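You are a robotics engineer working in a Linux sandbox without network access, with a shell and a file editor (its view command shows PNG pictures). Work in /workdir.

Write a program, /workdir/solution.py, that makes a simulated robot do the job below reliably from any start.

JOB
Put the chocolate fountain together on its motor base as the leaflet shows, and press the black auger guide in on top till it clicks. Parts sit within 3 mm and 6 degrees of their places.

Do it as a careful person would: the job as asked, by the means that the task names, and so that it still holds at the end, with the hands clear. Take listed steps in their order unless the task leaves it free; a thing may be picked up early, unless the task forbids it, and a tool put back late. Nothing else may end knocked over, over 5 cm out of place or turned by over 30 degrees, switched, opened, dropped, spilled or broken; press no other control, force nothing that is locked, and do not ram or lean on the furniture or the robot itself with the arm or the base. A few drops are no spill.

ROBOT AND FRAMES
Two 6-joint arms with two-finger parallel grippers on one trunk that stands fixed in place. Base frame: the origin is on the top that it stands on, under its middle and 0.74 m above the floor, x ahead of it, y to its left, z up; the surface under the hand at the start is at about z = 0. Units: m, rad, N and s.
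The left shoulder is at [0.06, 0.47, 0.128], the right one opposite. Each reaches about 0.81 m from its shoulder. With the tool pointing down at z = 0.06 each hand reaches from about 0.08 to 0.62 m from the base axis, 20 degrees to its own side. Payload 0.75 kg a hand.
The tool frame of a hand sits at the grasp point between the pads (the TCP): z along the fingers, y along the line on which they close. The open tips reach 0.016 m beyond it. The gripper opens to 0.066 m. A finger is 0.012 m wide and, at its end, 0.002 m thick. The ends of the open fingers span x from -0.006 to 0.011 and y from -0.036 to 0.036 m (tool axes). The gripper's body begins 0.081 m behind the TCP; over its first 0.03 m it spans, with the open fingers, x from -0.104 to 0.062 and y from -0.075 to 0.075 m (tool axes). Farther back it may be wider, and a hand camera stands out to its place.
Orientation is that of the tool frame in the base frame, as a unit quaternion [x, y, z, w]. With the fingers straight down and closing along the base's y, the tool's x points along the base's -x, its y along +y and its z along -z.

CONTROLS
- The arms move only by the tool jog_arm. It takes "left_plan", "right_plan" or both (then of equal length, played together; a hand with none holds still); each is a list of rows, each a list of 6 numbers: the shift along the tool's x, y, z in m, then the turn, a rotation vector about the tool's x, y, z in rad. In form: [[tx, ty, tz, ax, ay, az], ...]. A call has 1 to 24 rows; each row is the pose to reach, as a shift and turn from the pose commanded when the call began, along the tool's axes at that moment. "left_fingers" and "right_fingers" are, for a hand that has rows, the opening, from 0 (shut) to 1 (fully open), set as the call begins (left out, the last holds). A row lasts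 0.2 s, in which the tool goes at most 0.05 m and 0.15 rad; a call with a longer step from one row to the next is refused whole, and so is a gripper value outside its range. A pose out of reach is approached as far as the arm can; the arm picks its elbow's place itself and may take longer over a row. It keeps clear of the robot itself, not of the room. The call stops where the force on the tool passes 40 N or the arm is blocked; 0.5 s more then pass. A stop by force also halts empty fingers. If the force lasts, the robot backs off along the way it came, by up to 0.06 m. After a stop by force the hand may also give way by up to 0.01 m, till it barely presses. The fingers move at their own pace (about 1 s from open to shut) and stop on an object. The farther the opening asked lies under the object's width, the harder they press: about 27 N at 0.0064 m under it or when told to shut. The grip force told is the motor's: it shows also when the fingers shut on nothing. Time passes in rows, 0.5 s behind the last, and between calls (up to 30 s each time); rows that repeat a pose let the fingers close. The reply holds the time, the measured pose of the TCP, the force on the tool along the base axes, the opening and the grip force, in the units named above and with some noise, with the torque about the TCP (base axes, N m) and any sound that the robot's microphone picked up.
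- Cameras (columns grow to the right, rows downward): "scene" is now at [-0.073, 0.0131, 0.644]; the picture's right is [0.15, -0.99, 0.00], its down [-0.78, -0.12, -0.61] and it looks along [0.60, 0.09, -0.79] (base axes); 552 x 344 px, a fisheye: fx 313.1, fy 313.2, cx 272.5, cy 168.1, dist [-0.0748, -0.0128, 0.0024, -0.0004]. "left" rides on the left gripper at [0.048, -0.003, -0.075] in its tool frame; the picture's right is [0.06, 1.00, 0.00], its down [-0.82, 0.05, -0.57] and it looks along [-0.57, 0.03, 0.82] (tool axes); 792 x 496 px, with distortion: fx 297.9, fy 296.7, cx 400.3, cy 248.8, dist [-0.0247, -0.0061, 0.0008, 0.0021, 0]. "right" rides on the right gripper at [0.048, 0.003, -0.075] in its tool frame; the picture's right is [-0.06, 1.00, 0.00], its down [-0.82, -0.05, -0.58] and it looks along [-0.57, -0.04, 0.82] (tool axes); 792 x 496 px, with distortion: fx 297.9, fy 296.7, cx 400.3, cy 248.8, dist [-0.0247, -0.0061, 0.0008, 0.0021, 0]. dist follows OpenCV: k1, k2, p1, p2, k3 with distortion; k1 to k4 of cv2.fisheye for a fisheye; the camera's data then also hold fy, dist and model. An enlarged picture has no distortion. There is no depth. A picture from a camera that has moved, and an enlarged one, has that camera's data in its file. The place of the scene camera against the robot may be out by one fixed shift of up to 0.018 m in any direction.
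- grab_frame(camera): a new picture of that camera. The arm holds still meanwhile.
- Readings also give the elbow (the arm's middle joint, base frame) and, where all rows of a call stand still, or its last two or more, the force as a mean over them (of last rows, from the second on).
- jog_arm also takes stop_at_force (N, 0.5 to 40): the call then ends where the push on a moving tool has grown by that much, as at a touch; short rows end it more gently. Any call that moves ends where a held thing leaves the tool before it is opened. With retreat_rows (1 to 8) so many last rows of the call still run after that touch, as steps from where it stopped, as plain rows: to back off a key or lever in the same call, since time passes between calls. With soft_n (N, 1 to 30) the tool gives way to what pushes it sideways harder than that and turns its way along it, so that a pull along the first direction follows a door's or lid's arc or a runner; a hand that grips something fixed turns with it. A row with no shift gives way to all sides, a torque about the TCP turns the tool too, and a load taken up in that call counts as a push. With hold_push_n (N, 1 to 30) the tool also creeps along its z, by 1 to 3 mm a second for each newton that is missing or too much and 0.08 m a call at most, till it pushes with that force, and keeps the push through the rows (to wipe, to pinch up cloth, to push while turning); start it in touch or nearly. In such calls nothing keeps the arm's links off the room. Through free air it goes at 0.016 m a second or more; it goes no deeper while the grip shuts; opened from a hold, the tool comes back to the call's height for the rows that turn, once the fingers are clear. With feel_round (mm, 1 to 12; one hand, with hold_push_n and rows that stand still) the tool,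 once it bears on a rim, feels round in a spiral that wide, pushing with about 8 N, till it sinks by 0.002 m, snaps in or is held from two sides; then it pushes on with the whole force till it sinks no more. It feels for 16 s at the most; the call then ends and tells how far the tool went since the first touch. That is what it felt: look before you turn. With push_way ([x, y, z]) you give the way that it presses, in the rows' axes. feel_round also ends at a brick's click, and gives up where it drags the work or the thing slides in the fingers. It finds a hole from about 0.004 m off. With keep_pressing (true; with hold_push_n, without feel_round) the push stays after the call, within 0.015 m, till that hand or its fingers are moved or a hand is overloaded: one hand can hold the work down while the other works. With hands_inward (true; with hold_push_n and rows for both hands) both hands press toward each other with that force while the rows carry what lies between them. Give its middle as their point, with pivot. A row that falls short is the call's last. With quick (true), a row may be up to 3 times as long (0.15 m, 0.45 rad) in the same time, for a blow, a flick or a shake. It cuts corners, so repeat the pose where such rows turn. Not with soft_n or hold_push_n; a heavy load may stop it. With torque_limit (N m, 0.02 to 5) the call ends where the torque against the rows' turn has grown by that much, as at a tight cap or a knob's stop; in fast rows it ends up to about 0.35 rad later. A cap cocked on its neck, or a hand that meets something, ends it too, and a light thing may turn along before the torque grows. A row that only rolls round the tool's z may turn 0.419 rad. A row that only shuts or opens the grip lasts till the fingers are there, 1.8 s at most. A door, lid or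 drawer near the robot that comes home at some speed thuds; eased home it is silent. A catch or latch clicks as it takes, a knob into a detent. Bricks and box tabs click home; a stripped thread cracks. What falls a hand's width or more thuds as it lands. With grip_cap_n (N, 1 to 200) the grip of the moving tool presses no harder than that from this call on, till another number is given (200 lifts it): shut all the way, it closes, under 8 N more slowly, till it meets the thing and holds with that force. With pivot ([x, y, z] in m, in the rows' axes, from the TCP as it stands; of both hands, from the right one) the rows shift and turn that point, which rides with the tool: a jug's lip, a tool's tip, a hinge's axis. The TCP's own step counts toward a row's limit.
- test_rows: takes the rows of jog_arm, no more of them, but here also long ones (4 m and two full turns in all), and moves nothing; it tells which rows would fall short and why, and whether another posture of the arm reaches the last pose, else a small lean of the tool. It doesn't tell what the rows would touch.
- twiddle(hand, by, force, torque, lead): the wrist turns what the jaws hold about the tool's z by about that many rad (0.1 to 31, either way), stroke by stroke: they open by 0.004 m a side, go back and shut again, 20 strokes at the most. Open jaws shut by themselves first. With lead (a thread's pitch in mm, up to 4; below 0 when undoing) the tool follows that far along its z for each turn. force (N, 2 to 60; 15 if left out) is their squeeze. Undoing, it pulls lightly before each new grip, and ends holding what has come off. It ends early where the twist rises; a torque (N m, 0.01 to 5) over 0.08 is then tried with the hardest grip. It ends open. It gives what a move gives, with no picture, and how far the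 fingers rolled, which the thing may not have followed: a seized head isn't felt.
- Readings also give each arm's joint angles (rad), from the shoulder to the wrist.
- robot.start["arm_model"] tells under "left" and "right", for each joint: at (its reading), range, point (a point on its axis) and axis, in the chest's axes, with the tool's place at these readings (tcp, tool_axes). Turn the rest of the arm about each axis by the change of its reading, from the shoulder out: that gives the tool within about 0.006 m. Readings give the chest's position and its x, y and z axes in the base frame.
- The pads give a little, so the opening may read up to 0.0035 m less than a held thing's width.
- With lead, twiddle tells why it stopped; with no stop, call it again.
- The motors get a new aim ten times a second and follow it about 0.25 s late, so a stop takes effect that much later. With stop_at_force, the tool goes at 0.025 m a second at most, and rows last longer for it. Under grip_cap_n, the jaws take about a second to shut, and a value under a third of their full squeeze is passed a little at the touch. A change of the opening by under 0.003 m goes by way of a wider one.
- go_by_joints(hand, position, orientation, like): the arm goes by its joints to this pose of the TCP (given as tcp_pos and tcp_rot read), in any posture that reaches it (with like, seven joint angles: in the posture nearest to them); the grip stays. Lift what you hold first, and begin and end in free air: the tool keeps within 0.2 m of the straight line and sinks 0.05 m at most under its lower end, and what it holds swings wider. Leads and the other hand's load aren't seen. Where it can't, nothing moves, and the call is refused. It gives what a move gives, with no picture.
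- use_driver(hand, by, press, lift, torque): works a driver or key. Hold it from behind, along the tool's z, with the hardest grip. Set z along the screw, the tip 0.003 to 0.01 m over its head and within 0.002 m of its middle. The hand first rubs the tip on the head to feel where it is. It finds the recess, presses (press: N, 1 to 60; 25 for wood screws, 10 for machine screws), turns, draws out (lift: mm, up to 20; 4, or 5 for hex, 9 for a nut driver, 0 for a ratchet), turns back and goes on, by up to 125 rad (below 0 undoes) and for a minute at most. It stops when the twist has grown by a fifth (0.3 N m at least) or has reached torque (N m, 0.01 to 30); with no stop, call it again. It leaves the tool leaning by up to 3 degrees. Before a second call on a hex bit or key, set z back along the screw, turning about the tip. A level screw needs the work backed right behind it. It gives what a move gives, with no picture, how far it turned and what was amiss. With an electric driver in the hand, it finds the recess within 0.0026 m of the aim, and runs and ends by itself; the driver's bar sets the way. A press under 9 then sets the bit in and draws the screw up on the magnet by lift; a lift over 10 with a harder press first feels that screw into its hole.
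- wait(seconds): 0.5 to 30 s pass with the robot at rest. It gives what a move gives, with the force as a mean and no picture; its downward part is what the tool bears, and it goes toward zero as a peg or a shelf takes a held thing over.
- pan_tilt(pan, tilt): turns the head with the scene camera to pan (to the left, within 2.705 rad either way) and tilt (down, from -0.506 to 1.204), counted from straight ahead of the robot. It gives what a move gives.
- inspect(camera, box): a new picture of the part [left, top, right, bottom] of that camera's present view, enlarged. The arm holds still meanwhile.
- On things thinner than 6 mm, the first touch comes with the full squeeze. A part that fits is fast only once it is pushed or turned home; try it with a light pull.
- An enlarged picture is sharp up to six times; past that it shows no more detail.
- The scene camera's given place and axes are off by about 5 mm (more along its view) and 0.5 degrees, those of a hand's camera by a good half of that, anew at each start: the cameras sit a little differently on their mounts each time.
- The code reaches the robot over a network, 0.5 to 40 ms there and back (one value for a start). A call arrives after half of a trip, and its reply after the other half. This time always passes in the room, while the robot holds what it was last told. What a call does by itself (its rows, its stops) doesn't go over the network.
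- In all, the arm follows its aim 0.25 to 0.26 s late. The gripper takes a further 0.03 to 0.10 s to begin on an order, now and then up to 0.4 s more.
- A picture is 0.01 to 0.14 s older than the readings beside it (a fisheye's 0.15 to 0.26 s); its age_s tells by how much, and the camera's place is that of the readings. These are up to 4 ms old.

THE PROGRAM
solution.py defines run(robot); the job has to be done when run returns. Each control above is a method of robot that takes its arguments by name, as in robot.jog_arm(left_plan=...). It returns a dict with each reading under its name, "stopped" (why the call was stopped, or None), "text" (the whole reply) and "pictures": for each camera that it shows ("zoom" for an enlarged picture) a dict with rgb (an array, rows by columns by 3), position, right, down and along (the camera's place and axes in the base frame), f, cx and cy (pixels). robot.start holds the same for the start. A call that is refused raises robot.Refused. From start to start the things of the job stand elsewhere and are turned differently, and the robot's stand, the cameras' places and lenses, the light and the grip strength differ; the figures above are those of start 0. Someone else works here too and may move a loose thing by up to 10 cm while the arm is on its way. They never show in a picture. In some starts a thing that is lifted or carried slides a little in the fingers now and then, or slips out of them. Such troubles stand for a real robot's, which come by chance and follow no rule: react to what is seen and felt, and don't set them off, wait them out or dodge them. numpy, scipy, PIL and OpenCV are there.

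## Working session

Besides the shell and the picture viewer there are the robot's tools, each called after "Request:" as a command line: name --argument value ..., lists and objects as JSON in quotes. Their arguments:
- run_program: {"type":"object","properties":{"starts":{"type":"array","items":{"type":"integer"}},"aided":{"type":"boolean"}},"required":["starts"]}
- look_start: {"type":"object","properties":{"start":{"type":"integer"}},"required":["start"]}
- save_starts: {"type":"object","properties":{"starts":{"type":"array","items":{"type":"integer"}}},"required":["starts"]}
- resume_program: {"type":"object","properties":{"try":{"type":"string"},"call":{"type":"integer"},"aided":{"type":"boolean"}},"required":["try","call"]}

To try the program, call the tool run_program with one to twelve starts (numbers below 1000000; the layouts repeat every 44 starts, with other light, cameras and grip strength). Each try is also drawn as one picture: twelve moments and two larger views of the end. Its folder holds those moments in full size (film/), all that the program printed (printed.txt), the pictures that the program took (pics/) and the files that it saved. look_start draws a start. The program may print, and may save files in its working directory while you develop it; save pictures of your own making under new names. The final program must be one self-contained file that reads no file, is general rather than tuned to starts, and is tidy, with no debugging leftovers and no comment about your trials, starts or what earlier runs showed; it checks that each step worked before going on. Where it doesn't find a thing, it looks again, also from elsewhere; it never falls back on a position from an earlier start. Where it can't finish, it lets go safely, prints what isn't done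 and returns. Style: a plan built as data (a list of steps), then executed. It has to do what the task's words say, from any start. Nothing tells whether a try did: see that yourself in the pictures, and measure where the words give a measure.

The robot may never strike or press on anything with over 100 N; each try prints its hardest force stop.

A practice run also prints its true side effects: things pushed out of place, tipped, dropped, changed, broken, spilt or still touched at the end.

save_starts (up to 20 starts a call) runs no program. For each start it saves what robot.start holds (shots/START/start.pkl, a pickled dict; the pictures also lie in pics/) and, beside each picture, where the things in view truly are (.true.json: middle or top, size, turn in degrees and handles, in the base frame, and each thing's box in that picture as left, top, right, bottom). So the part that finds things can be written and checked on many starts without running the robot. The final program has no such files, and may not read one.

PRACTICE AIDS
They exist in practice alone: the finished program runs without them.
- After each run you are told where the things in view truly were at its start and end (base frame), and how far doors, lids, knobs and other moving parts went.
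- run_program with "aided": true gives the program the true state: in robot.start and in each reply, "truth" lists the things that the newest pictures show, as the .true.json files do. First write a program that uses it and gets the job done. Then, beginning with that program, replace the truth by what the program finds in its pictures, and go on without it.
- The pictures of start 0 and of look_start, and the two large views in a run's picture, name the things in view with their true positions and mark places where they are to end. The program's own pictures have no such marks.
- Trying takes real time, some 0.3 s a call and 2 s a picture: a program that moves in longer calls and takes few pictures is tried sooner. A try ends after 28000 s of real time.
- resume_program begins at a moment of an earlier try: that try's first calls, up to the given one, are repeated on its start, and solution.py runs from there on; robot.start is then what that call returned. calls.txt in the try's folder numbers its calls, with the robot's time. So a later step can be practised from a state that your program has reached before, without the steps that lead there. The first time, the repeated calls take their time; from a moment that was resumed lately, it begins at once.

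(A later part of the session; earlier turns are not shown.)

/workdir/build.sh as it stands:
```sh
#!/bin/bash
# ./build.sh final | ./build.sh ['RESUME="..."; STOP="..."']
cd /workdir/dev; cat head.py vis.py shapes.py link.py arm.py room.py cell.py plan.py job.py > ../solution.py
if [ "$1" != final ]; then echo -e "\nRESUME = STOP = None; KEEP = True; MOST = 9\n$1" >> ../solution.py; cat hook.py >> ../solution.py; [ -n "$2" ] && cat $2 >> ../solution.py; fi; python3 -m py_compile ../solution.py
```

```bash
cd /workdir; cut -c1-220 runs/027_start24/dbg.txt; ./build.sh
```

```text
c1   aim_at prepare moved [-0.2 0.3 -0.0] F [0.2 0.3 1.3] [-2.2 2.6 -1.5] dt 0.8
c2   left travel miss [1.0 0.8 -1.6 -2.8 12.7] F [2.3 -1.0 0.9] gap [66.0]
c3   aim_at prepare moved [0.0 -0.0 -0.2] F [0.2 0.7 0.9] [1.9 2.8 2.7] dt 0.7
c4   right travel miss [0.8 -0.3 -2.0 5.5 8.3] F [5.2 0.8 2.1] gap [66.0]
c7 #1 calibrate_hand Fingertips score 0.90 n72 moved [-2.2 2.6 0.9 -0.1 0.1]
c8 #2 calibrate_hand Fingertips score 0.84 n72 moved [2.5 0.7 -0.3 0.0 0.3]
c14 #3 candidates basin 3 1s 0.70[413 414]0 0.69[410 412]0 0.49[423 425]0 0.30[390 399]0 true [0.418, 0.409, 0.021]
c15 #4 level_scene basin score 0.65 n659 moved [0.4 0.4 -0.4 7.1 -1.1]
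c15 #5 candidates motor base 3 0s 0.74[329 128]0 0.67[335 130]0 0.66[325 127]0 0.28[61 482]0 true [0.332, 0.119, 0.046]
c16 #6 level_scene motor base score 0.78 n380 moved [1.4 0.3 -1.7 9.5 -19.8]
c16 #7 candidates large tier 1 0s 0.71[466 -250]0 0.35[81 553]0 0.34[153 34]0 0.34[552 -63]0 true [0.471, -0.26, 0.017]
c17 #8 confirm large tier score 0.68 n328 moved [1.5 -0.7 -2.9 -0.2 2.1] at [468 -251 14] tilt 0
c17 #9 candidates medium tier 1 0s 0.74[416 -40]0 0.35[555 -58]0 0.32[258 -223]0 0.32[550 -63]0 true [0.42, -0.049, 0.017]
c18 #10 confirm medium tier score 0.77 n336 moved [1.4 -0.2 -2.5 0.3 2.3] at [417 -40 14] tilt 0
c18 #11 candidates small tier 1 0s 0.86[255 -222]0 0.45[125 200]0 0.42[555 -57]0 0.42[450 -395]0 true [0.258, -0.232, 0.017]
c19 #12 confirm small tier score 0.88 n310 moved [-0.2 -0.2 -0.6 -0.8 2.0] at [255 -222 16] tilt 0
c19 #13 candidates auger stand 1 0s 0.89[180 352]0 0.63[572 -59]0 0.47[582 -61]0 0.39[8 13]0 true [0.181, 0.342, 0.015]
c20 #14 confirm auger stand score 0.87 n127 moved [-0.1 0.0 -1.3 -0.3 0.3] at [180 352 5] tilt 0
c20 #15 candidates crown 1 0s 0.78[159 35]0 0.55[155 34]0 0.48[567 -64]0 0.44[570 -53]0 true [0.161, 0.025, 0.011]
c21 #16 confirm crown score 0.84 n437 moved [0.1 0.1 -0.2 0.5 1.3] at [159 35 10] tilt 0
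c21 #17 confirm crown score 0.40 n405 moved [3.5 1.5 1.2 0.2 -0.1] at [162 37 12] tilt 180
c21 #18 candidates column 1 0s 0.77[89 165]0 0.43[80 156]0 0.22[-2 5]0 0.22[-33 509]0 true [0.089, 0.154, 0.074]
c22 #19 confirm column score 0.80 n743 moved [-1.3 -0.9 0.9 2.8 5.3] at [88 164 75] tilt 0
c22 #20 candidates auger guide 1 0s 0.71[302 -15]0 0.47[564 -60]0 0.38[552 -57]0 0.36[597 101]0 true [0.304, -0.024, 0.017]
c23 #21 confirm auger guide score 0.70 n158 moved [-0.7 0.0 0.4 -0.1 -0.2] at [301 -15 17] tilt 0
c23 #22 confirm auger guide score 0.46 n139 moved [-8.8 0.5 -1.1 -0.0 0.5] at [293 -14 16] tilt 180
c24 #23 confirm auger score 0.77 n327 moved [-0.2 -0.5 0.1 1.7 5.6] at [181 351 83] tilt 0
c24 ===== basin state_24 real 39s cpu 5s {'left': '[0 0 0 0 0 0]', 'right': '[0 0 0 0 0 0]'}
c25   left travel miss [-0.6 -0.0 0.1 -2.0 -4.6] F [-3.6 -0.3 -2.7] gap [66.0]
c26   right travel miss [-0.5 1.9 1.2 -4.2 -5.6] F [-0.3 1.4 2.3] gap [66.0]
c27 #24 follow_tower Stack score 0.73 n380 moved [-1.2 -0.1 -0.2 1.9 -3.0]
c29 #25 train_on_tower Stack score 0.73 n282 moved [40.2 22.4 78.8 125.6 -38.6]
c30 #26 train_on_tower Stack score 0.70 n375 moved [-0.2 0.2 0.1 1.5 2.0]
c30 move basin 0.45 left [-0.16 -0.08 2.13 -0.00 0.82 0.00] [-0.90 0.11 1.74 -0.01 1.01 0.05] [0 0 80] lean 16
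c31   left travel miss [1.2 -3.8 2.4 -0.0 -6.6] F [0.2 0.7 2.8] gap [66.0]
c32   aim_at gauge moved [-0.5 -1.1 -0.3] F [0.2 0.7 2.8] [-1.2 1.2 1.5] dt 0.7
c34   gauge 3 [4.0 9.2 6.4 1.9 3.8 1.0] q [-0.16 -0.07 2.14 0.01 0.82 -0.00] lead [2.3 -11.6 -10.4 -4.1 -2.6 5.3]
c36 #27 look_before_grip basin score 0.71 n388 moved [1.6 -7.8 2.1 -46.4 6.8]
c37   left bring miss [-2.3 1.6 0.1 4.2 4.3] F [-4.5 -0.5 0.4] gap [66.0]
c39 #28 look_before_grip basin score 0.77 n399 moved [0.1 -0.1 -0.3 1.2 -2.2]
c40   left approach miss [1.8 -0.5 -0.6 -2.3 -0.5] F [6.0 -1.9 -2.1] gap [66.0]
c42 #29 look_before_grip basin score 0.67 n358 moved [-0.5 -0.0 0.1 -2.1 -3.0]
c43   fingers left 0.000 gap [62.9]
c44   left pick miss [2.2 0.2 2.4 -6.6 -17.2] F [0.6 0.0 -7.2] gap [62.9]
c46 #30 check_grip basin score 0.72 n348 moved [0.4 1.5 -0.3 2.7 1.0]
c46   pads at [-1.7 -1.1 12.8] up 1.000
c47   left travel miss [1.6 1.8 1.8 6.1 -1.8] F [-4.4 5.8 -4.9] gap [62.9]
c48   aim_at gauge moved [1.3 -0.4 -0.6] F [-4.4 5.8 -4.9] [-5.4 5.2 -3.8] dt 0.8
c50   gauge 3 [2.9 14.3 1.6 5.7 1.0 4.5] q [-0.89 0.12 1.74 -0.07 0.99 0.04] lead [2.8 -22.3 -11.7 -2.8 0.7 1.4]
c52 #31 check_grip basin score 0.64 n345 moved [-0.4 -0.9 0.1 0.4 -0.9]
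c52   pads at [-2.1 -0.2 12.7] up 1.000
c56 #33 sight basin score 0.73 n932 moved [-3.3 2.8 -2.6 1.9 5.4] sd [0.7 1.1 0.7] SEAT [-1.0 -3.2 52.6 -10.6 5.2] ERR [0.1 -1.0 -0.4] tilt 1 A [-0.3 -0.3 0.2] [0.2 -0.1 -0.1] no
c57   left bring miss [0.1 -0.5 -0.1 -3.1 -0.6] F [0.7 -0.7 -0.3] gap [62.9]
c58   left bring miss [0.2 1.1 -0.5 4.5 -3.4] F [-0.1 -1.2 -0.2] gap [62.9]
c59   left land miss [0.2 -1.5 1.2 0.9 0.5] F [-0.1 -0.2 -0.2] gap [62.9]
c60   left land miss [0.8 -0.8 2.2 -6.7 -9.1] F [-3.5 2.0 -1.4] gap [62.9]
c61   left land miss [-2.2 2.5 -3.2 10.7 11.3] F [-1.7 -0.6 0.8] gap [62.9]
c62   left land miss [0.7 -0.9 -0.3 -4.3 -2.5] F [0.1 0.1 -0.5] gap [62.9]
c66 #35 sight basin score 0.68 n990 moved [0.2 0.3 -0.6 -1.4 2.8] sd [0.5 1.0 0.8] SEAT [-0.5 1.4 33.5 3.7 4.9] ERR [0.6 -0.7 -0.5] tilt 0 A [-0.5 -0.4 0.1] [-0.0 -0.3 -0.3] no
c67   left land miss [-1.4 0.0 -0.6 -2.2 3.2] F [-0.7 0.8 0.0] gap [62.9]
c68   left land miss [1.6 1.9 -0.4 3.2 -6.9] F [-0.7 -0.1 0.2] gap [62.9]
c69   left land miss [1.0 -1.5 -0.8 -4.1 2.1] F [-0.4 -1.2 0.4] gap [62.9]
c70   left land miss [-0.7 0.0 1.3 1.4 2.0] F [-1.1 0.1 -0.1] gap [62.9]
c74 #37 sight basin score 0.68 n987 moved [-0.1 -0.1 -0.0 2.8 1.2] sd [0.5 1.0 0.8] SEAT [0.6 -0.1 32.5 0.9 1.0] ERR [0.6 -1.1 -0.5] tilt 1 A [-0.2 -0.2 0.4] [0.1 0.2 -0.4] no
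c76   aim_at press moved [0.1 0.4 -0.1] F [-2.3 1.0 2.7] [0.8 -1.0 -3.5] dt 0.7
c76   press (7, 3.6)  F [0.8 -1.0 -3.5] gap [62.6] z 93.3
c80 #39 sight basin score 0.33 n397 moved [3.7 -0.4 -1.8 102.3 -19.4] sd [3.3 1.3 4.7] SEAT [4.7 -2.7 5.6 90.5 -21.7] ERR [3.3 -2.6 -2.5] tilt 8 A [-0.4 -0.2 0.4] [-0.4 -0.7 0.0] no
c81   left bring miss [-0.3 0.2 -2.3 4.3 1.7] F [6.2 -6.8 -4.0] gap [62.6]
c82   left land miss [-0.8 -0.1 0.8 -1.3 -0.2] F [-1.4 1.6 1.0] gap [62.6]
c86 #41 sight basin score 0.66 n1039 moved [-3.0 3.7 0.5 25.4 86.5] sd [0.6 0.8 0.8] SEAT [-2.2 3.8 10.3 27.3 85.9] ERR [1.6 0.3 -2.8] tilt 6 A [-0.6 -0.3 0.4] [-0.5 -1.0 0.1] no
c87   left land miss [1.1 0.1 0.8 -0.2 0.6] F [-0.4 -0.9 0.1] gap [62.6]
c88   left land miss [1.2 0.1 1.3 -3.4 -2.4] F [-2.1 2.1 0.4] gap [62.6]
c89   left land miss [-0.0 0.1 2.2 -0.4 -3.7] F [-0.9 -0.4 0.1] gap [62.6]
c90   left land miss [-0.1 -0.7 -1.8 0.6 -0.2] F [-1.6 0.9 -1.1] gap [62.6]
c94 #43 sight basin score 0.65 n1009 moved [-1.5 -0.5 1.9 2.0 8.8] sd [0.5 0.9 0.8] SEAT [-1.4 0.3 14.1 1.5 8.9] ERR [0.8 0.3 -0.9] tilt 1 A [-0.6 -0.3 0.4] [-0.1 -1.5 0.4] no
c95   left land miss [-1.9 1.4 -1.9 3.8 4.0] F [-0.3 0.1 0.3] gap [62.6]
c96   left land miss [0.3 -0.2 -0.2 -4.4 -0.4] F [0.0 -0.8 1.1] gap [62.6]
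c100 #45 sight basin score 0.63 n1012 moved [-0.2 -0.3 -0.1 3.1 -2.5] sd [0.4 0.9 0.8] SEAT [-0.6 0.2 10.4 7.9 -1.8] ERR [0.3 -0.0 -0.6] tilt 1 A [-0.5 -0.2 0.5] [-0.5 -1.2 0.2] no
c102   aim_at press moved [0.0 0.0 0.2] F [-11.2 6.2 6.3] [2.2 -2.6 -0.6] dt 0.7
c102   press (7, 3.6) {'feel_round': 3} F [2.2 -2.6 -0.6] gap [62.4] z 82.3
c106 #47 sight basin score 0.66 n996 moved [-0.4 0.7 1.1 -10.1 13.7] sd [0.4 0.8 0.7] SEAT [0.3 -0.2 -0.9 -3.5 6.6] ERR [0.4 -0.2 -0.9] tilt 0 A [-0.4 -0.3 0.1] [-0.3 -0.9 0.0] no
c107   fingers left 0.066 gap [66.0]
c108   left rise miss [0.5 -4.6 -1.1 -5.6 6.0] F [-0.2 0.0 -4.2] gap [66.0]
c109   left travel miss [-0.3 2.4 -6.8 10.0 17.4] F [4.4 -0.3 2.4] gap [66.0]
c112 #48 see_on_tower basin score 0.57 n1320 moved [-0.5 -0.3 0.6 6.3 -0.3] SEAT [-0.2 -0.6 -0.3 2.9 6.3] ERR [-0.1 -0.7 -0.3] tilt 0 A [-0.7 -0.5 0.4] [-0.3 -1.0 0.2]
c112 ===== auger state_112 real 214s cpu 12s {'left': '[-11 -1 10 58 20 -66]', 'right': '[29 -1 -0 -123 38 11]'}
c112 END real 214s
```

```bash
cd /workdir; cp solution.py v/sol_028.py
```

```text
(no output)
```

Request:
run_program --starts '[10,16,24,25,26,27,28,29]' --aided true

```text
start 10: the program ran to its end; ended at 607 s after 537 calls; force stops 0; side effects: none; picture: runs/028_start10/film.png
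truly, at the start (base frame, m): fountain motor base middle [0.274, 0.168, 0.046], turned 104.0 degrees; fountain basin middle [0.333, 0.434, 0.021], turned -3.0 degrees; auger middle [0.155, 0.361, 0.083], turned -111.0 degrees; fountain column middle [0.062, 0.303, 0.074], turned 54.0 degrees; large tier middle [0.366, -0.239, 0.017], turned -170.0 degrees; medium tier middle [0.363, -0.015, 0.017], turned -95.0 degrees; small tier middle [0.167, -0.264, 0.017], turned -115.0 degrees; crown middle [0.213, 0.017, 0.011], turned -166.0 degrees; auger guide middle [0.133, 0.163, 0.017], turned 94.0 degrees; leaflet middle [0.569, 0.06, 0.133], turned -90.0 degrees; auger stand middle [0.155, 0.361, 0.015], turned -111.0 degrees; green tea tin middle [0.385, -0.39, 0.03], turned -92.0 degrees; purple tea tin middle [0.295, -0.39, 0.03], turned -65.0 degrees
truly, at the end (base frame, m): fountain motor base middle [0.274, 0.168, 0.046], turned 104.0 degrees; fountain basin middle [0.275, 0.168, 0.083], turned -45.0 degrees; fountain column middle [0.275, 0.168, 0.14], turned -151.0 degrees; large tier middle [0.275, 0.167, 0.124], turned -31.0 degrees; medium tier middle [0.275, 0.167, 0.15], turned -76.0 degrees; small tier middle [0.275, 0.168, 0.176], turned 126.0 degrees; crown middle [0.275, 0.167, 0.211], turned -132.0 degrees; auger guide middle [0.275, 0.168, 0.223], turned 52.0 degrees; purple tea tin middle [0.295, -0.39, 0.03], turned -65.0 degrees; green tea tin middle [0.385, -0.39, 0.03], turned -92.0 degrees; auger stand middle [0.154, 0.361, 0.015], turned -111.0 degrees; red tea tin middle [0.295, -0.475, 0.03], turned -74.0 degrees; yellow tea tin middle [0.385, -0.475, 0.03], turned -101.0 degrees; tea scoop middle [0.195, -0.48, 0.009], turned -90.0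 degrees; blue tea tin middle [0.295, -0.56, 0.03], turned -83.0 degrees; black tea tin middle [0.385, -0.56, 0.03], turned -110.0 degrees
Done: all parts sit in their places, and the auger guide has clicked.

start 16: the program ran to its end; ended at 612 s after 538 calls; force stops 0; side effects: none; picture: runs/028_start16/film.png
truly, at the start (base frame, m): fountain motor base middle [0.351, 0.021, 0.046], turned -94.0 degrees; fountain basin middle [0.397, 0.246, 0.021], turned -87.0 degrees; auger middle [0.234, 0.311, 0.083], turned -97.0 degrees; fountain column middle [0.231, 0.181, 0.074], turned 12.0 degrees; large tier middle [0.419, -0.287, 0.017], turned 81.0 degrees; medium tier middle [0.434, -0.125, 0.017], turned -88.0 degrees; small tier middle [0.123, -0.274, 0.017], turned -60.0 degrees; crown middle [0.197, 0.036, 0.011], turned -112.0 degrees; auger guide middle [0.129, 0.129, 0.017], turned -117.0 degrees; leaflet middle [0.619, 0.01, 0.133], turned -90.0 degrees; auger stand middle [0.234, 0.311, 0.015], turned -97.0 degrees; purple tea tin middle [0.345, -0.44, 0.03], turned -65.0 degrees
truly, at the end (base frame, m): fountain motor base middle [0.351, 0.022, 0.046], turned -94.0 degrees; fountain basin middle [0.351, 0.022, 0.083], turned -109.0 degrees; auger middle [0.351, 0.022, 0.145], turned -92.0 degrees; fountain column middle [0.351, 0.023, 0.14], turned -2.0 degrees; large tier middle [0.352, 0.022, 0.124], turned 127.0 degrees; medium tier middle [0.351, 0.023, 0.15], turned -86.0 degrees; small tier middle [0.351, 0.023, 0.176], turned -163.0 degrees; crown middle [0.351, 0.023, 0.211], turned -134.0 degrees; auger guide middle [0.351, 0.023, 0.223], turned -161.0 degrees; purple tea tin middle [0.345, -0.44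, 0.03], turned -65.0 degrees; auger stand middle [0.232, 0.312, 0.015], turned -97.0 degrees; green tea tin middle [0.435, -0.44, 0.03], turned -92.0 degrees; red tea tin middle [0.345, -0.525, 0.03], turned -74.0 degrees; yellow tea tin middle [0.435, -0.525, 0.03], turned -101.0 degrees; tea scoop middle [0.245, -0.53, 0.009], turned -90.0 degrees; blue tea tin middle [0.345, -0.61, 0.03], turned -83.0 degrees
Done: all parts sit in their places, and the auger guide has clicked.

start 24: the program ran to its end; ended at 644 s after 556 calls; force stops 0; side effects: none; picture: runs/028_start24/film.png
truly, at the start (base frame, m): fountain motor base middle [0.332, 0.119, 0.046], turned 14.0 degrees; fountain basin middle [0.418, 0.409, 0.021], turned -86.0 degrees; auger middle [0.181, 0.342, 0.083], turned -105.0 degrees; fountain column middle [0.089, 0.154, 0.074], turned 100.0 degrees; large tier middle [0.471, -0.26, 0.017], turned -97.0 degrees; medium tier middle [0.42, -0.049, 0.017], turned -85.0 degrees; small tier middle [0.258, -0.232, 0.017], turned -92.0 degrees; crown middle [0.161, 0.025, 0.011], turned 30.0 degrees; auger guide middle [0.304, -0.024, 0.017], turned 71.0 degrees; leaflet middle [0.616, 0.061, 0.133], turned -90.0 degrees; auger stand middle [0.181, 0.342, 0.015], turned -105.0 degrees; purple tea tin middle [0.345, -0.39, 0.03], turned -65.0 degrees; green tea tin middle [0.435, -0.39, 0.03], turned -92.0 degrees
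truly, at the end (base frame, m): fountain motor base middle [0.332, 0.119, 0.046], turned 14.0 degrees; fountain basin middle [0.332, 0.12, 0.083], turned -131.0 degrees; auger middle [0.332, 0.119, 0.145], turned -93.0 degrees; fountain column middle [0.332, 0.12, 0.14], turned -141.0 degrees; large tier middle [0.332, 0.12, 0.124], turned 9.0 degrees; medium tier middle [0.332, 0.12, 0.15], turned -104.0 degrees; small tier middle [0.332, 0.12, 0.176], turned -92.0 degrees; crown middle [0.332, 0.12, 0.211], turned 72.0 degrees; auger guide middle [0.332, 0.12, 0.223], turned -9.0 degrees; purple tea tin middle [0.345, -0.39, 0.03], turned -65.0 degrees; auger stand middle [0.18, 0.342, 0.015], turned -105.0 degrees; green tea tin middle [0.435, -0.39, 0.03], turned -92.0 degrees; red tea tin middle [0.345, -0.475, 0.03], turned -74.0 degrees; yellow tea tin middle [0.435, -0.475, 0.03], turned -101.0 degrees; tea scoop middle [0.245, -0.48, 0.009], turned -90.0 degrees; blue tea tin middle [0.345, -0.56, 0.03], turned -83.0 degrees
Done: all parts sit in their places, and the auger guide has clicked.

start 25: the program ran to its end; ended at 585 s after 525 calls; force stops 0; side effects: none; picture: runs/028_start25/film.png
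truly, at the start (base frame, m): fountain motor base middle [0.238, 0.17, 0.046], turned -174.0 degrees; fountain basin middle [0.386, 0.44, 0.021], turned -176.0 degrees; auger middle [0.216, 0.389, 0.083], turned -94.0 degrees; fountain column middle [0.1, 0.267, 0.074], turned -77.0 degrees; large tier middle [0.434, -0.196, 0.017], turned 89.0 degrees; medium tier middle [0.379, -0.029, 0.017], turned -93.0 degrees; small tier middle [0.212, -0.15, 0.017], turned -56.0 degrees; crown middle [0.433, 0.107, 0.011], turned -119.0 degrees; auger guide middle [0.357, 0.081, 0.017], turned -167.0 degrees; auger stand middle [0.216, 0.389, 0.015], turned -94.0 degrees; leaflet middle [0.619, 0.11, 0.133], turned -90.0 degrees; purple tea tin middle [0.345, -0.34, 0.03], turned -65.0 degrees; green tea tin middle [0.435, -0.34, 0.03], turned -92.0 degrees
truly, at the end (base frame, m): fountain motor base middle [0.238, 0.17, 0.046], turned -174.0 degrees; fountain basin middle [0.238, 0.17, 0.083], turned 123.0 degrees; auger middle [0.238, 0.17, 0.145], turned -115.0 degrees; fountain column middle [0.239, 0.169, 0.14], turned 54.0 degrees; large tier middle [0.239, 0.169, 0.124], turned -137.0 degrees; medium tier middle [0.239, 0.169, 0.15], turned -111.0 degrees; small tier middle [0.239, 0.169, 0.176], turned -95.0 degrees; crown middle [0.239, 0.169, 0.211], turned -140.0 degrees; auger guide middle [0.239, 0.169, 0.223], turned -171.0 degrees; auger stand middle [0.216, 0.389, 0.015], turned -94.0 degrees; purple tea tin middle [0.345, -0.34, 0.03], turned -65.0 degrees; red tea tin middle [0.345, -0.425, 0.03], turned -74.0 degrees; green tea tin middle [0.435, -0.34, 0.03], turned -92.0 degrees; tea scoop middle [0.245, -0.43, 0.009], turned -90.0 degrees;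 yellow tea tin middle [0.435, -0.425, 0.03], turned -101.0 degrees; blue tea tin middle [0.345, -0.51, 0.03], turned -83.0 degrees
Trouble: the fingers missed the auger.
Trouble: the left arm didn't get there: stopped in row 8 (left hand): the held thing left the tool; the commanded pose is now the measured one.
Done: all parts sit in their places, and the auger guide has clicked.

start 26: the program ran to its end; ended at 503 s after 467 calls; force stops 0; side effects: none; picture: runs/028_start26/film.png
truly, at the start (base frame, m): fountain motor base middle [0.21, 0.037, 0.046], turned 60.0 degrees; fountain basin middle [0.392, 0.376, 0.021], turned -86.0 degrees; auger middle [0.186, 0.362, 0.083], turned -90.0 degrees; fountain column middle [0.261, 0.198, 0.074], turned 58.0 degrees; large tier middle [0.41, -0.161, 0.017], turned -89.0 degrees; medium tier middle [0.446, -0.013, 0.017], turned -89.0 degrees; small tier middle [0.237, -0.27, 0.017], turned 3.0 degrees; crown middle [0.415, 0.204, 0.011], turned -82.0 degrees; auger guide middle [0.382, 0.097, 0.017], turned -20.0 degrees; purple tea tin middle [0.345, -0.34, 0.03], turned -65.0 degrees; green tea tin middle [0.435, -0.34, 0.03], turned -92.0 degrees; auger stand middle [0.186, 0.362, 0.015], turned -90.0 degrees; leaflet middle [0.619, 0.11, 0.133], turned -90.0 degrees; red tea tin middle [0.345, -0.425, 0.03], turned -74.0 degrees; yellow tea tin middle [0.435, -0.425, 0.03], turned -101.0 degrees; tea scoop middle [0.245, -0.43, 0.009], turned -90.0 degrees
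truly, at the end (base frame, m): fountain motor base middle [0.21, 0.037, 0.046], turned 60.0 degrees; fountain basin middle [0.21, 0.036, 0.083], turned -134.0 degrees; auger middle [0.21, 0.037, 0.145], turned -105.0 degrees; fountain column middle [0.21, 0.037, 0.14], turned 76.0 degrees; large tier middle [0.21, 0.038, 0.124], turned -59.0 degrees; medium tier middle [0.21, 0.037, 0.15], turned -67.0 degrees; small tier middle [0.21, 0.037, 0.176], turned 12.0 degrees; crown middle [0.209, 0.037, 0.211], turned -135.0 degrees; auger guide middle [0.21, 0.037, 0.223], turned -57.0 degrees; purple tea tin middle [0.345, -0.34, 0.03], turned -65.0 degrees; red tea tin middle [0.345, -0.425, 0.03], turned -74.0 degrees; auger stand middle [0.185, 0.364, 0.015], turned -90.0 degrees; green tea tin middle [0.435, -0.34, 0.03], turned -92.0 degrees; tea scoop middle [0.245, -0.43, 0.009], turned -90.0 degrees; yellow tea tin middle [0.435, -0.425, 0.03], turned -101.0 degrees; blue tea tin middle [0.345, -0.51, 0.03], turned -83.0 degrees
Done: all parts sit in their places, and the auger guide has clicked.

start 27: the program ran to its end; ended at 612 s after 516 calls; force stops 0; side effects: none; picture: runs/028_start27/film.png
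truly, at the start (base frame, m): fountain motor base middle [0.273, 0.037, 0.046], turned -86.0 degrees; fountain basin middle [0.348, 0.245, 0.021], turned -85.0 degrees; auger middle [0.053, 0.238, 0.083], turned -116.0 degrees; fountain column middle [0.125, -0.051, 0.074], turned -131.0 degrees; large tier middle [0.278, -0.302, 0.017], turned -87.0 degrees; medium tier middle [0.368, -0.143, 0.017], turned -94.0 degrees; small tier middle [0.098, -0.271, 0.017], turned -167.0 degrees; crown middle [0.243, -0.16, 0.011], turned 70.0 degrees; auger guide middle [0.15, 0.075, 0.017], turned -100.0 degrees; leaflet middle [0.569, 0.01, 0.133], turned -90.0 degrees; purple tea tin middle [0.295, -0.44, 0.03], turned -65.0 degrees; green tea tin middle [0.385, -0.44, 0.03], turned -92.0 degrees; red tea tin middle [0.295, -0.525, 0.03], turned -74.0 degrees; auger stand middle [0.053, 0.238, 0.015], turned -116.0 degrees; yellow tea tin middle [0.385, -0.525, 0.03], turned -101.0 degrees; tea scoop middle [0.195, -0.53, 0.009], turned -90.0 degrees
truly, at the end (base frame, m): fountain motor base middle [0.273, 0.038, 0.046], turned -86.0 degrees; fountain basin middle [0.273, 0.038, 0.083], turned -124.0 degrees; fountain column middle [0.273, 0.039, 0.14], turned -123.0 degrees; large tier middle [0.273, 0.039, 0.124], turned -70.0 degrees; medium tier middle [0.274, 0.039, 0.15], turned -78.0 degrees; small tier middle [0.273, 0.039, 0.176], turned 91.0 degrees; crown middle [0.273, 0.039, 0.211], turned 92.0 degrees; auger guide middle [0.273, 0.039, 0.223], turned -140.0 degrees; purple tea tin middle [0.295, -0.44, 0.03], turned -65.0 degrees; green tea tin middle [0.385, -0.44, 0.03], turned -92.0 degrees; red tea tin middle [0.295, -0.525, 0.03], turned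 -74.0 degrees; yellow tea tin middle [0.385, -0.525, 0.03], turned -101.0 degrees; tea scoop middle [0.195, -0.53, 0.009], turned -90.0 degrees; blue tea tin middle [0.295, -0.61, 0.03], turned -83.0 degrees; black tea tin middle [0.385, -0.61, 0.03], turned -110.0 degrees; auger stand middle [0.051, 0.237, 0.015], turned -116.0 degrees
Done: all parts sit in their places, and the auger guide has clicked.

start 28: the program ran to its end; ended at 558 s after 494 calls; force stops 0; side effects: none; picture: runs/028_start28/film.png
truly, at the start (base frame, m): fountain motor base middle [0.289, 0.038, 0.046], turned -93.0 degrees; fountain basin middle [0.384, 0.236, 0.021], turned -91.0 degrees; auger middle [0.2, 0.234, 0.083], turned -92.0 degrees; fountain column middle [0.083, 0.102, 0.074], turned 117.0 degrees; large tier middle [0.433, -0.302, 0.017], turned -8.0 degrees; medium tier middle [0.44, -0.122, 0.017], turned -83.0 degrees; small tier middle [0.229, -0.355, 0.017], turned 111.0 degrees; crown middle [0.119, -0.161, 0.011], turned 130.0 degrees; auger guide middle [0.45, 0.011, 0.017], turned 172.0 degrees; purple tea tin middle [0.345, -0.44, 0.03], turned -65.0 degrees; green tea tin middle [0.435, -0.44, 0.03], turned -92.0 degrees; leaflet middle [0.619, 0.01, 0.133], turned -90.0 degrees; auger stand middle [0.2, 0.234, 0.015], turned -92.0 degrees; red tea tin middle [0.345, -0.525, 0.03], turned -74.0 degrees; yellow tea tin middle [0.435, -0.525, 0.03], turned -101.0 degrees; tea scoop middle [0.245, -0.53, 0.009], turned -90.0 degrees
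truly, at the end (base frame, m): fountain motor base middle [0.289, 0.038, 0.046], turned -93.0 degrees; fountain basin middle [0.289, 0.038, 0.083], turned -119.0 degrees; auger middle [0.289, 0.038, 0.145], turned -122.0 degrees; fountain column middle [0.289, 0.039, 0.14], turned 103.0 degrees; large tier middle [0.288, 0.038, 0.124], turned 36.0 degrees; medium tier middle [0.289, 0.039, 0.15], turned -52.0 degrees; small tier middle [0.289, 0.039, 0.176], turned 135.0 degrees; crown middle [0.289, 0.038, 0.211], turned 144.0 degrees; auger guide middle [0.289, 0.039, 0.223], turned 158.0 degrees; purple tea tin middle [0.345, -0.44, 0.03], turned -65.0 degrees; green tea tin middle [0.435, -0.44, 0.03], turned -92.0 degrees; auger stand middle [0.2, 0.234, 0.015], turned -92.0 degrees; red tea tin middle [0.345, -0.525, 0.03], turned -74.0 degrees; tea scoop middle [0.245, -0.53, 0.009], turned -90.0 degrees; yellow tea tin middle [0.435, -0.525, 0.03], turned -101.0 degrees; blue tea tin middle [0.345, -0.61, 0.03], turned -83.0 degrees
Done: all parts sit in their places, and the auger guide has clicked.

start 29: the program ran to its end; ended at 586 s after 523 calls; force stops 0; side effects: none; picture: runs/028_start29/film.png
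truly, at the start (base frame, m): fountain motor base middle [0.339, 0.041, 0.046], turned -99.0 degrees; fountain basin middle [0.387, 0.255, 0.021], turned -90.0 degrees; auger middle [0.092, 0.22, 0.083], turned -110.0 degrees; fountain column middle [0.193, -0.026, 0.074], turned -177.0 degrees; large tier middle [0.428, -0.275, 0.017], turned -91.0 degrees; medium tier middle [0.44, -0.115, 0.017], turned -90.0 degrees; small tier middle [0.287, -0.335, 0.017], turned 85.0 degrees; crown middle [0.111, -0.065, 0.011], turned 11.0 degrees; auger guide middle [0.28, -0.088, 0.017], turned -82.0 degrees; purple tea tin middle [0.345, -0.44, 0.03], turned -65.0 degrees; green tea tin middle [0.435, -0.44, 0.03], turned -92.0 degrees; leaflet middle [0.619, 0.01, 0.133], turned -90.0 degrees; red tea tin middle [0.345, -0.525, 0.03], turned -74.0 degrees; auger stand middle [0.092, 0.22, 0.015], turned -110.0 degrees; yellow tea tin middle [0.435, -0.525, 0.03], turned -101.0 degrees; tea scoop middle [0.245, -0.53, 0.009], turned -90.0 degrees
truly, at the end (base frame, m): fountain motor base middle [0.339, 0.041, 0.046], turned -99.0 degrees; fountain basin middle [0.34, 0.041, 0.083], turned -120.0 degrees; fountain column middle [0.34, 0.042, 0.14], turned -162.0 degrees; large tier middle [0.34, 0.042, 0.124], turned -61.0 degrees; medium tier middle [0.341, 0.042, 0.15], turned -57.0 degrees; small tier middle [0.34, 0.041, 0.176], turned -136.0 degrees; crown middle [0.34, 0.042, 0.211], turned 44.0 degrees; auger guide middle [0.34, 0.042, 0.223], turned -64.0 degrees; purple tea tin middle [0.345, -0.44, 0.03], turned -65.0 degrees; green tea tin middle [0.435, -0.44, 0.03], turned -92.0 degrees; red tea tin middle [0.345, -0.525, 0.03], turned -74.0 degrees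; yellow tea tin middle [0.435, -0.525, 0.03], turned -101.0 degrees; tea scoop middle [0.245, -0.53, 0.009], turned -90.0 degrees; blue tea tin middle [0.345, -0.61, 0.03], turned -83.0 degrees; auger stand middle [0.092, 0.219, 0.015], turned -110.0 degrees; black tea tin middle [0.435, -0.61, 0.03], turned -110.0 degrees
Done: all parts sit in their places, and the auger guide has clicked.
```

```bash
cd /workdir; ./sum.py 028 | cut -c1-240
```

```text
028_start10 basin L p1 0.59 0.9/-0.4/4 | auger L p1 0.61 0.6/0.0/3 | colum L p3 0.58 0.9/-0.4/5 | large R p2f1 0.68 0.3/-0.7/3 | mediu L p2 0.74 0.2/0.2/4 | small R p1 0.75 0.6/0.1/3 | crown L p1 0.67 0.3/-0.2/6 | guide L p1 0.45 0.3/0.2/8
      c529 TEXT heard: snap
      c537 TROUBLE Done: all parts sit in their places, and the auger guide has clicked.
      c537 END real 1002s
028_start16 basin L p2f1 0.36 0.6/-0.4/14 | auger L p1 0.58 0.6/0.1/2 | colum R p3 0.58 0.7/-0.1/4 | large R p2 0.66 0.4/-0.1/1 | mediu R p2 0.70 0.2/0.2/1 | small R p1 0.71 0.6/0.2/1 | crown L p1 0.66 0.5/-0.1/3 | guide R p1 0.54 0.6/0.3/8
      c530 TEXT heard: snap
      c538 TROUBLE Done: all parts sit in their places, and the auger guide has clicked.
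      c538 END real 1046s
028_start24 basin L p1 0.55 2.3/0.8/9 | auger L p2f1 0.60 1.8/0.1/3 | colum L p3 0.57 0.1/-0.4/2 | large R p2 0.58 0.4/-0.6/6 | mediu L p1 0.71 0.8/0.2/6 | small L p1 0.72 0.5/0.2/7 | crown L p1 0.67 0.6/-0.2/6 | guide L p1 0.58 0.3/0.3/11
      c317 MOVED auger [0.33, 0.116, 0.145] [0.332, 0.12, 0.145] tilt 0
      c548 TEXT heard: snap
      c556 TROUBLE Done: all parts sit in their places, and the auger guide has clicked.
      c556 END real 1057s
028_start25 basin L p1 0.57 1.0/-0.4/6 | auger L p0 0.63  | again L p1 0.58 0.6/0.2/3 | colum L p3 0.63 1.2/-0.5/4 | large R p1 0.68 0.1/-0.8/3 | mediu L p1 0.71 0.4/0.2/2 | small L p1 0.73 0.6/0.2/4 | crown L p0 0.69  | again L p1 0.64 0.4
      c97 MOVED auger [0.216, 0.389, 0.083] [0.219, 0.384, 0.083] tilt 5
      c97 TROUBLE Trouble: the fingers missed the auger.
      c99 MOVED auger [0.219, 0.384, 0.083] [0.216, 0.389, 0.083] tilt 0
      c414 STOPPED jog_arm stopped in row 8 (left hand): the held thing left the tool
      c415 TROUBLE Trouble: the left arm didn't get there: stopped in row 8 (left hand): the held thing left the tool; the commanded pose is now the measured one.
      c517 TEXT heard: snap
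      c525 TROUBLE Done: all parts sit in their places, and the auger guide has clicked.
      c525 END real 963s
028_start26 basin L p1 0.59 0.6/-0.8/6 | auger L p1 0.55 0.7/0.2/2 | colum L p3 0.63 0.6/-0.3/5 | large R p2 0.62 1.0/-0.2/4 | mediu R p1 0.71 0.6/0.1/6 | small R p1 0.72 0.5/0.1/4 | crown L p1 0.68 0.4/-0.1/3 | guide L p1 0.52 0.1/0.2/4
      c186 MOVED auger [0.21, 0.037, 0.145] [0.211, 0.033, 0.145] tilt 3
      c459 TEXT heard: snap
      c467 TROUBLE Done: all parts sit in their places, and the auger guide has clicked.
      c467 END real 858s
028_start27 basin L p1 0.59 0.5/-0.8/7 | auger R p1 0.57 0.5/0.2/2 | colum L p3 0.62 1.3/-0.1/3 | large R p2f1 0.67 0.6/-0.3/6 | mediu R p2f1 0.68 0.6/0.1/6 | small R p1 0.73 0.4/0.2/3 | crown R p1 0.64 0.5/-0.0/4 | guide L p1 0.51 0.4/0.2/
      c207 MOVED auger [0.271, 0.038, 0.145] [0.273, 0.034, 0.145] tilt 3
      c508 TEXT heard: snap
      c516 TROUBLE Done: all parts sit in their places, and the auger guide has clicked.
      c516 END real 1075s
028_start28 basin L p1 0.58 0.8/-0.8/6 | auger R p1 0.58 0.4/0.1/1 | colum R p3 0.57 0.3/0.0/4 | large R p2f1 0.64 0.3/-0.5/5 | mediu R p1 0.63 1.0/0.1/4 | small R p1 0.70 0.4/0.1/4 | crown L p1 0.65 0.4/-0.2/6 | guide R p1 0.64 0.3/0.2/9
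      c486 TEXT heard: snap
      c494 TROUBLE Done: all parts sit in their places, and the auger guide has clicked.
      c494 END real 961s
028_start29 basin L p1 0.62 0.9/-0.6/4 | auger R p1 0.59 0.4/0.1/1 | colum L p3 0.58 0.7/-0.0/4 | large R p2 0.67 0.6/-0.4/3 | mediu R p2 0.72 0.5/0.2/2 | small R p1 0.71 0.6/0.1/3 | crown L p1 0.69 0.1/-0.1/2 | guide R p1 0.64 0.2/0.2/7
      c177 MOVED auger [0.337, 0.043, 0.146] [0.34, 0.038, 0.145] tilt 2
      c515 TEXT heard: snap
      c523 TROUBLE Done: all parts sit in their places, and the auger guide has clicked.
      c523 END real 1003s
```

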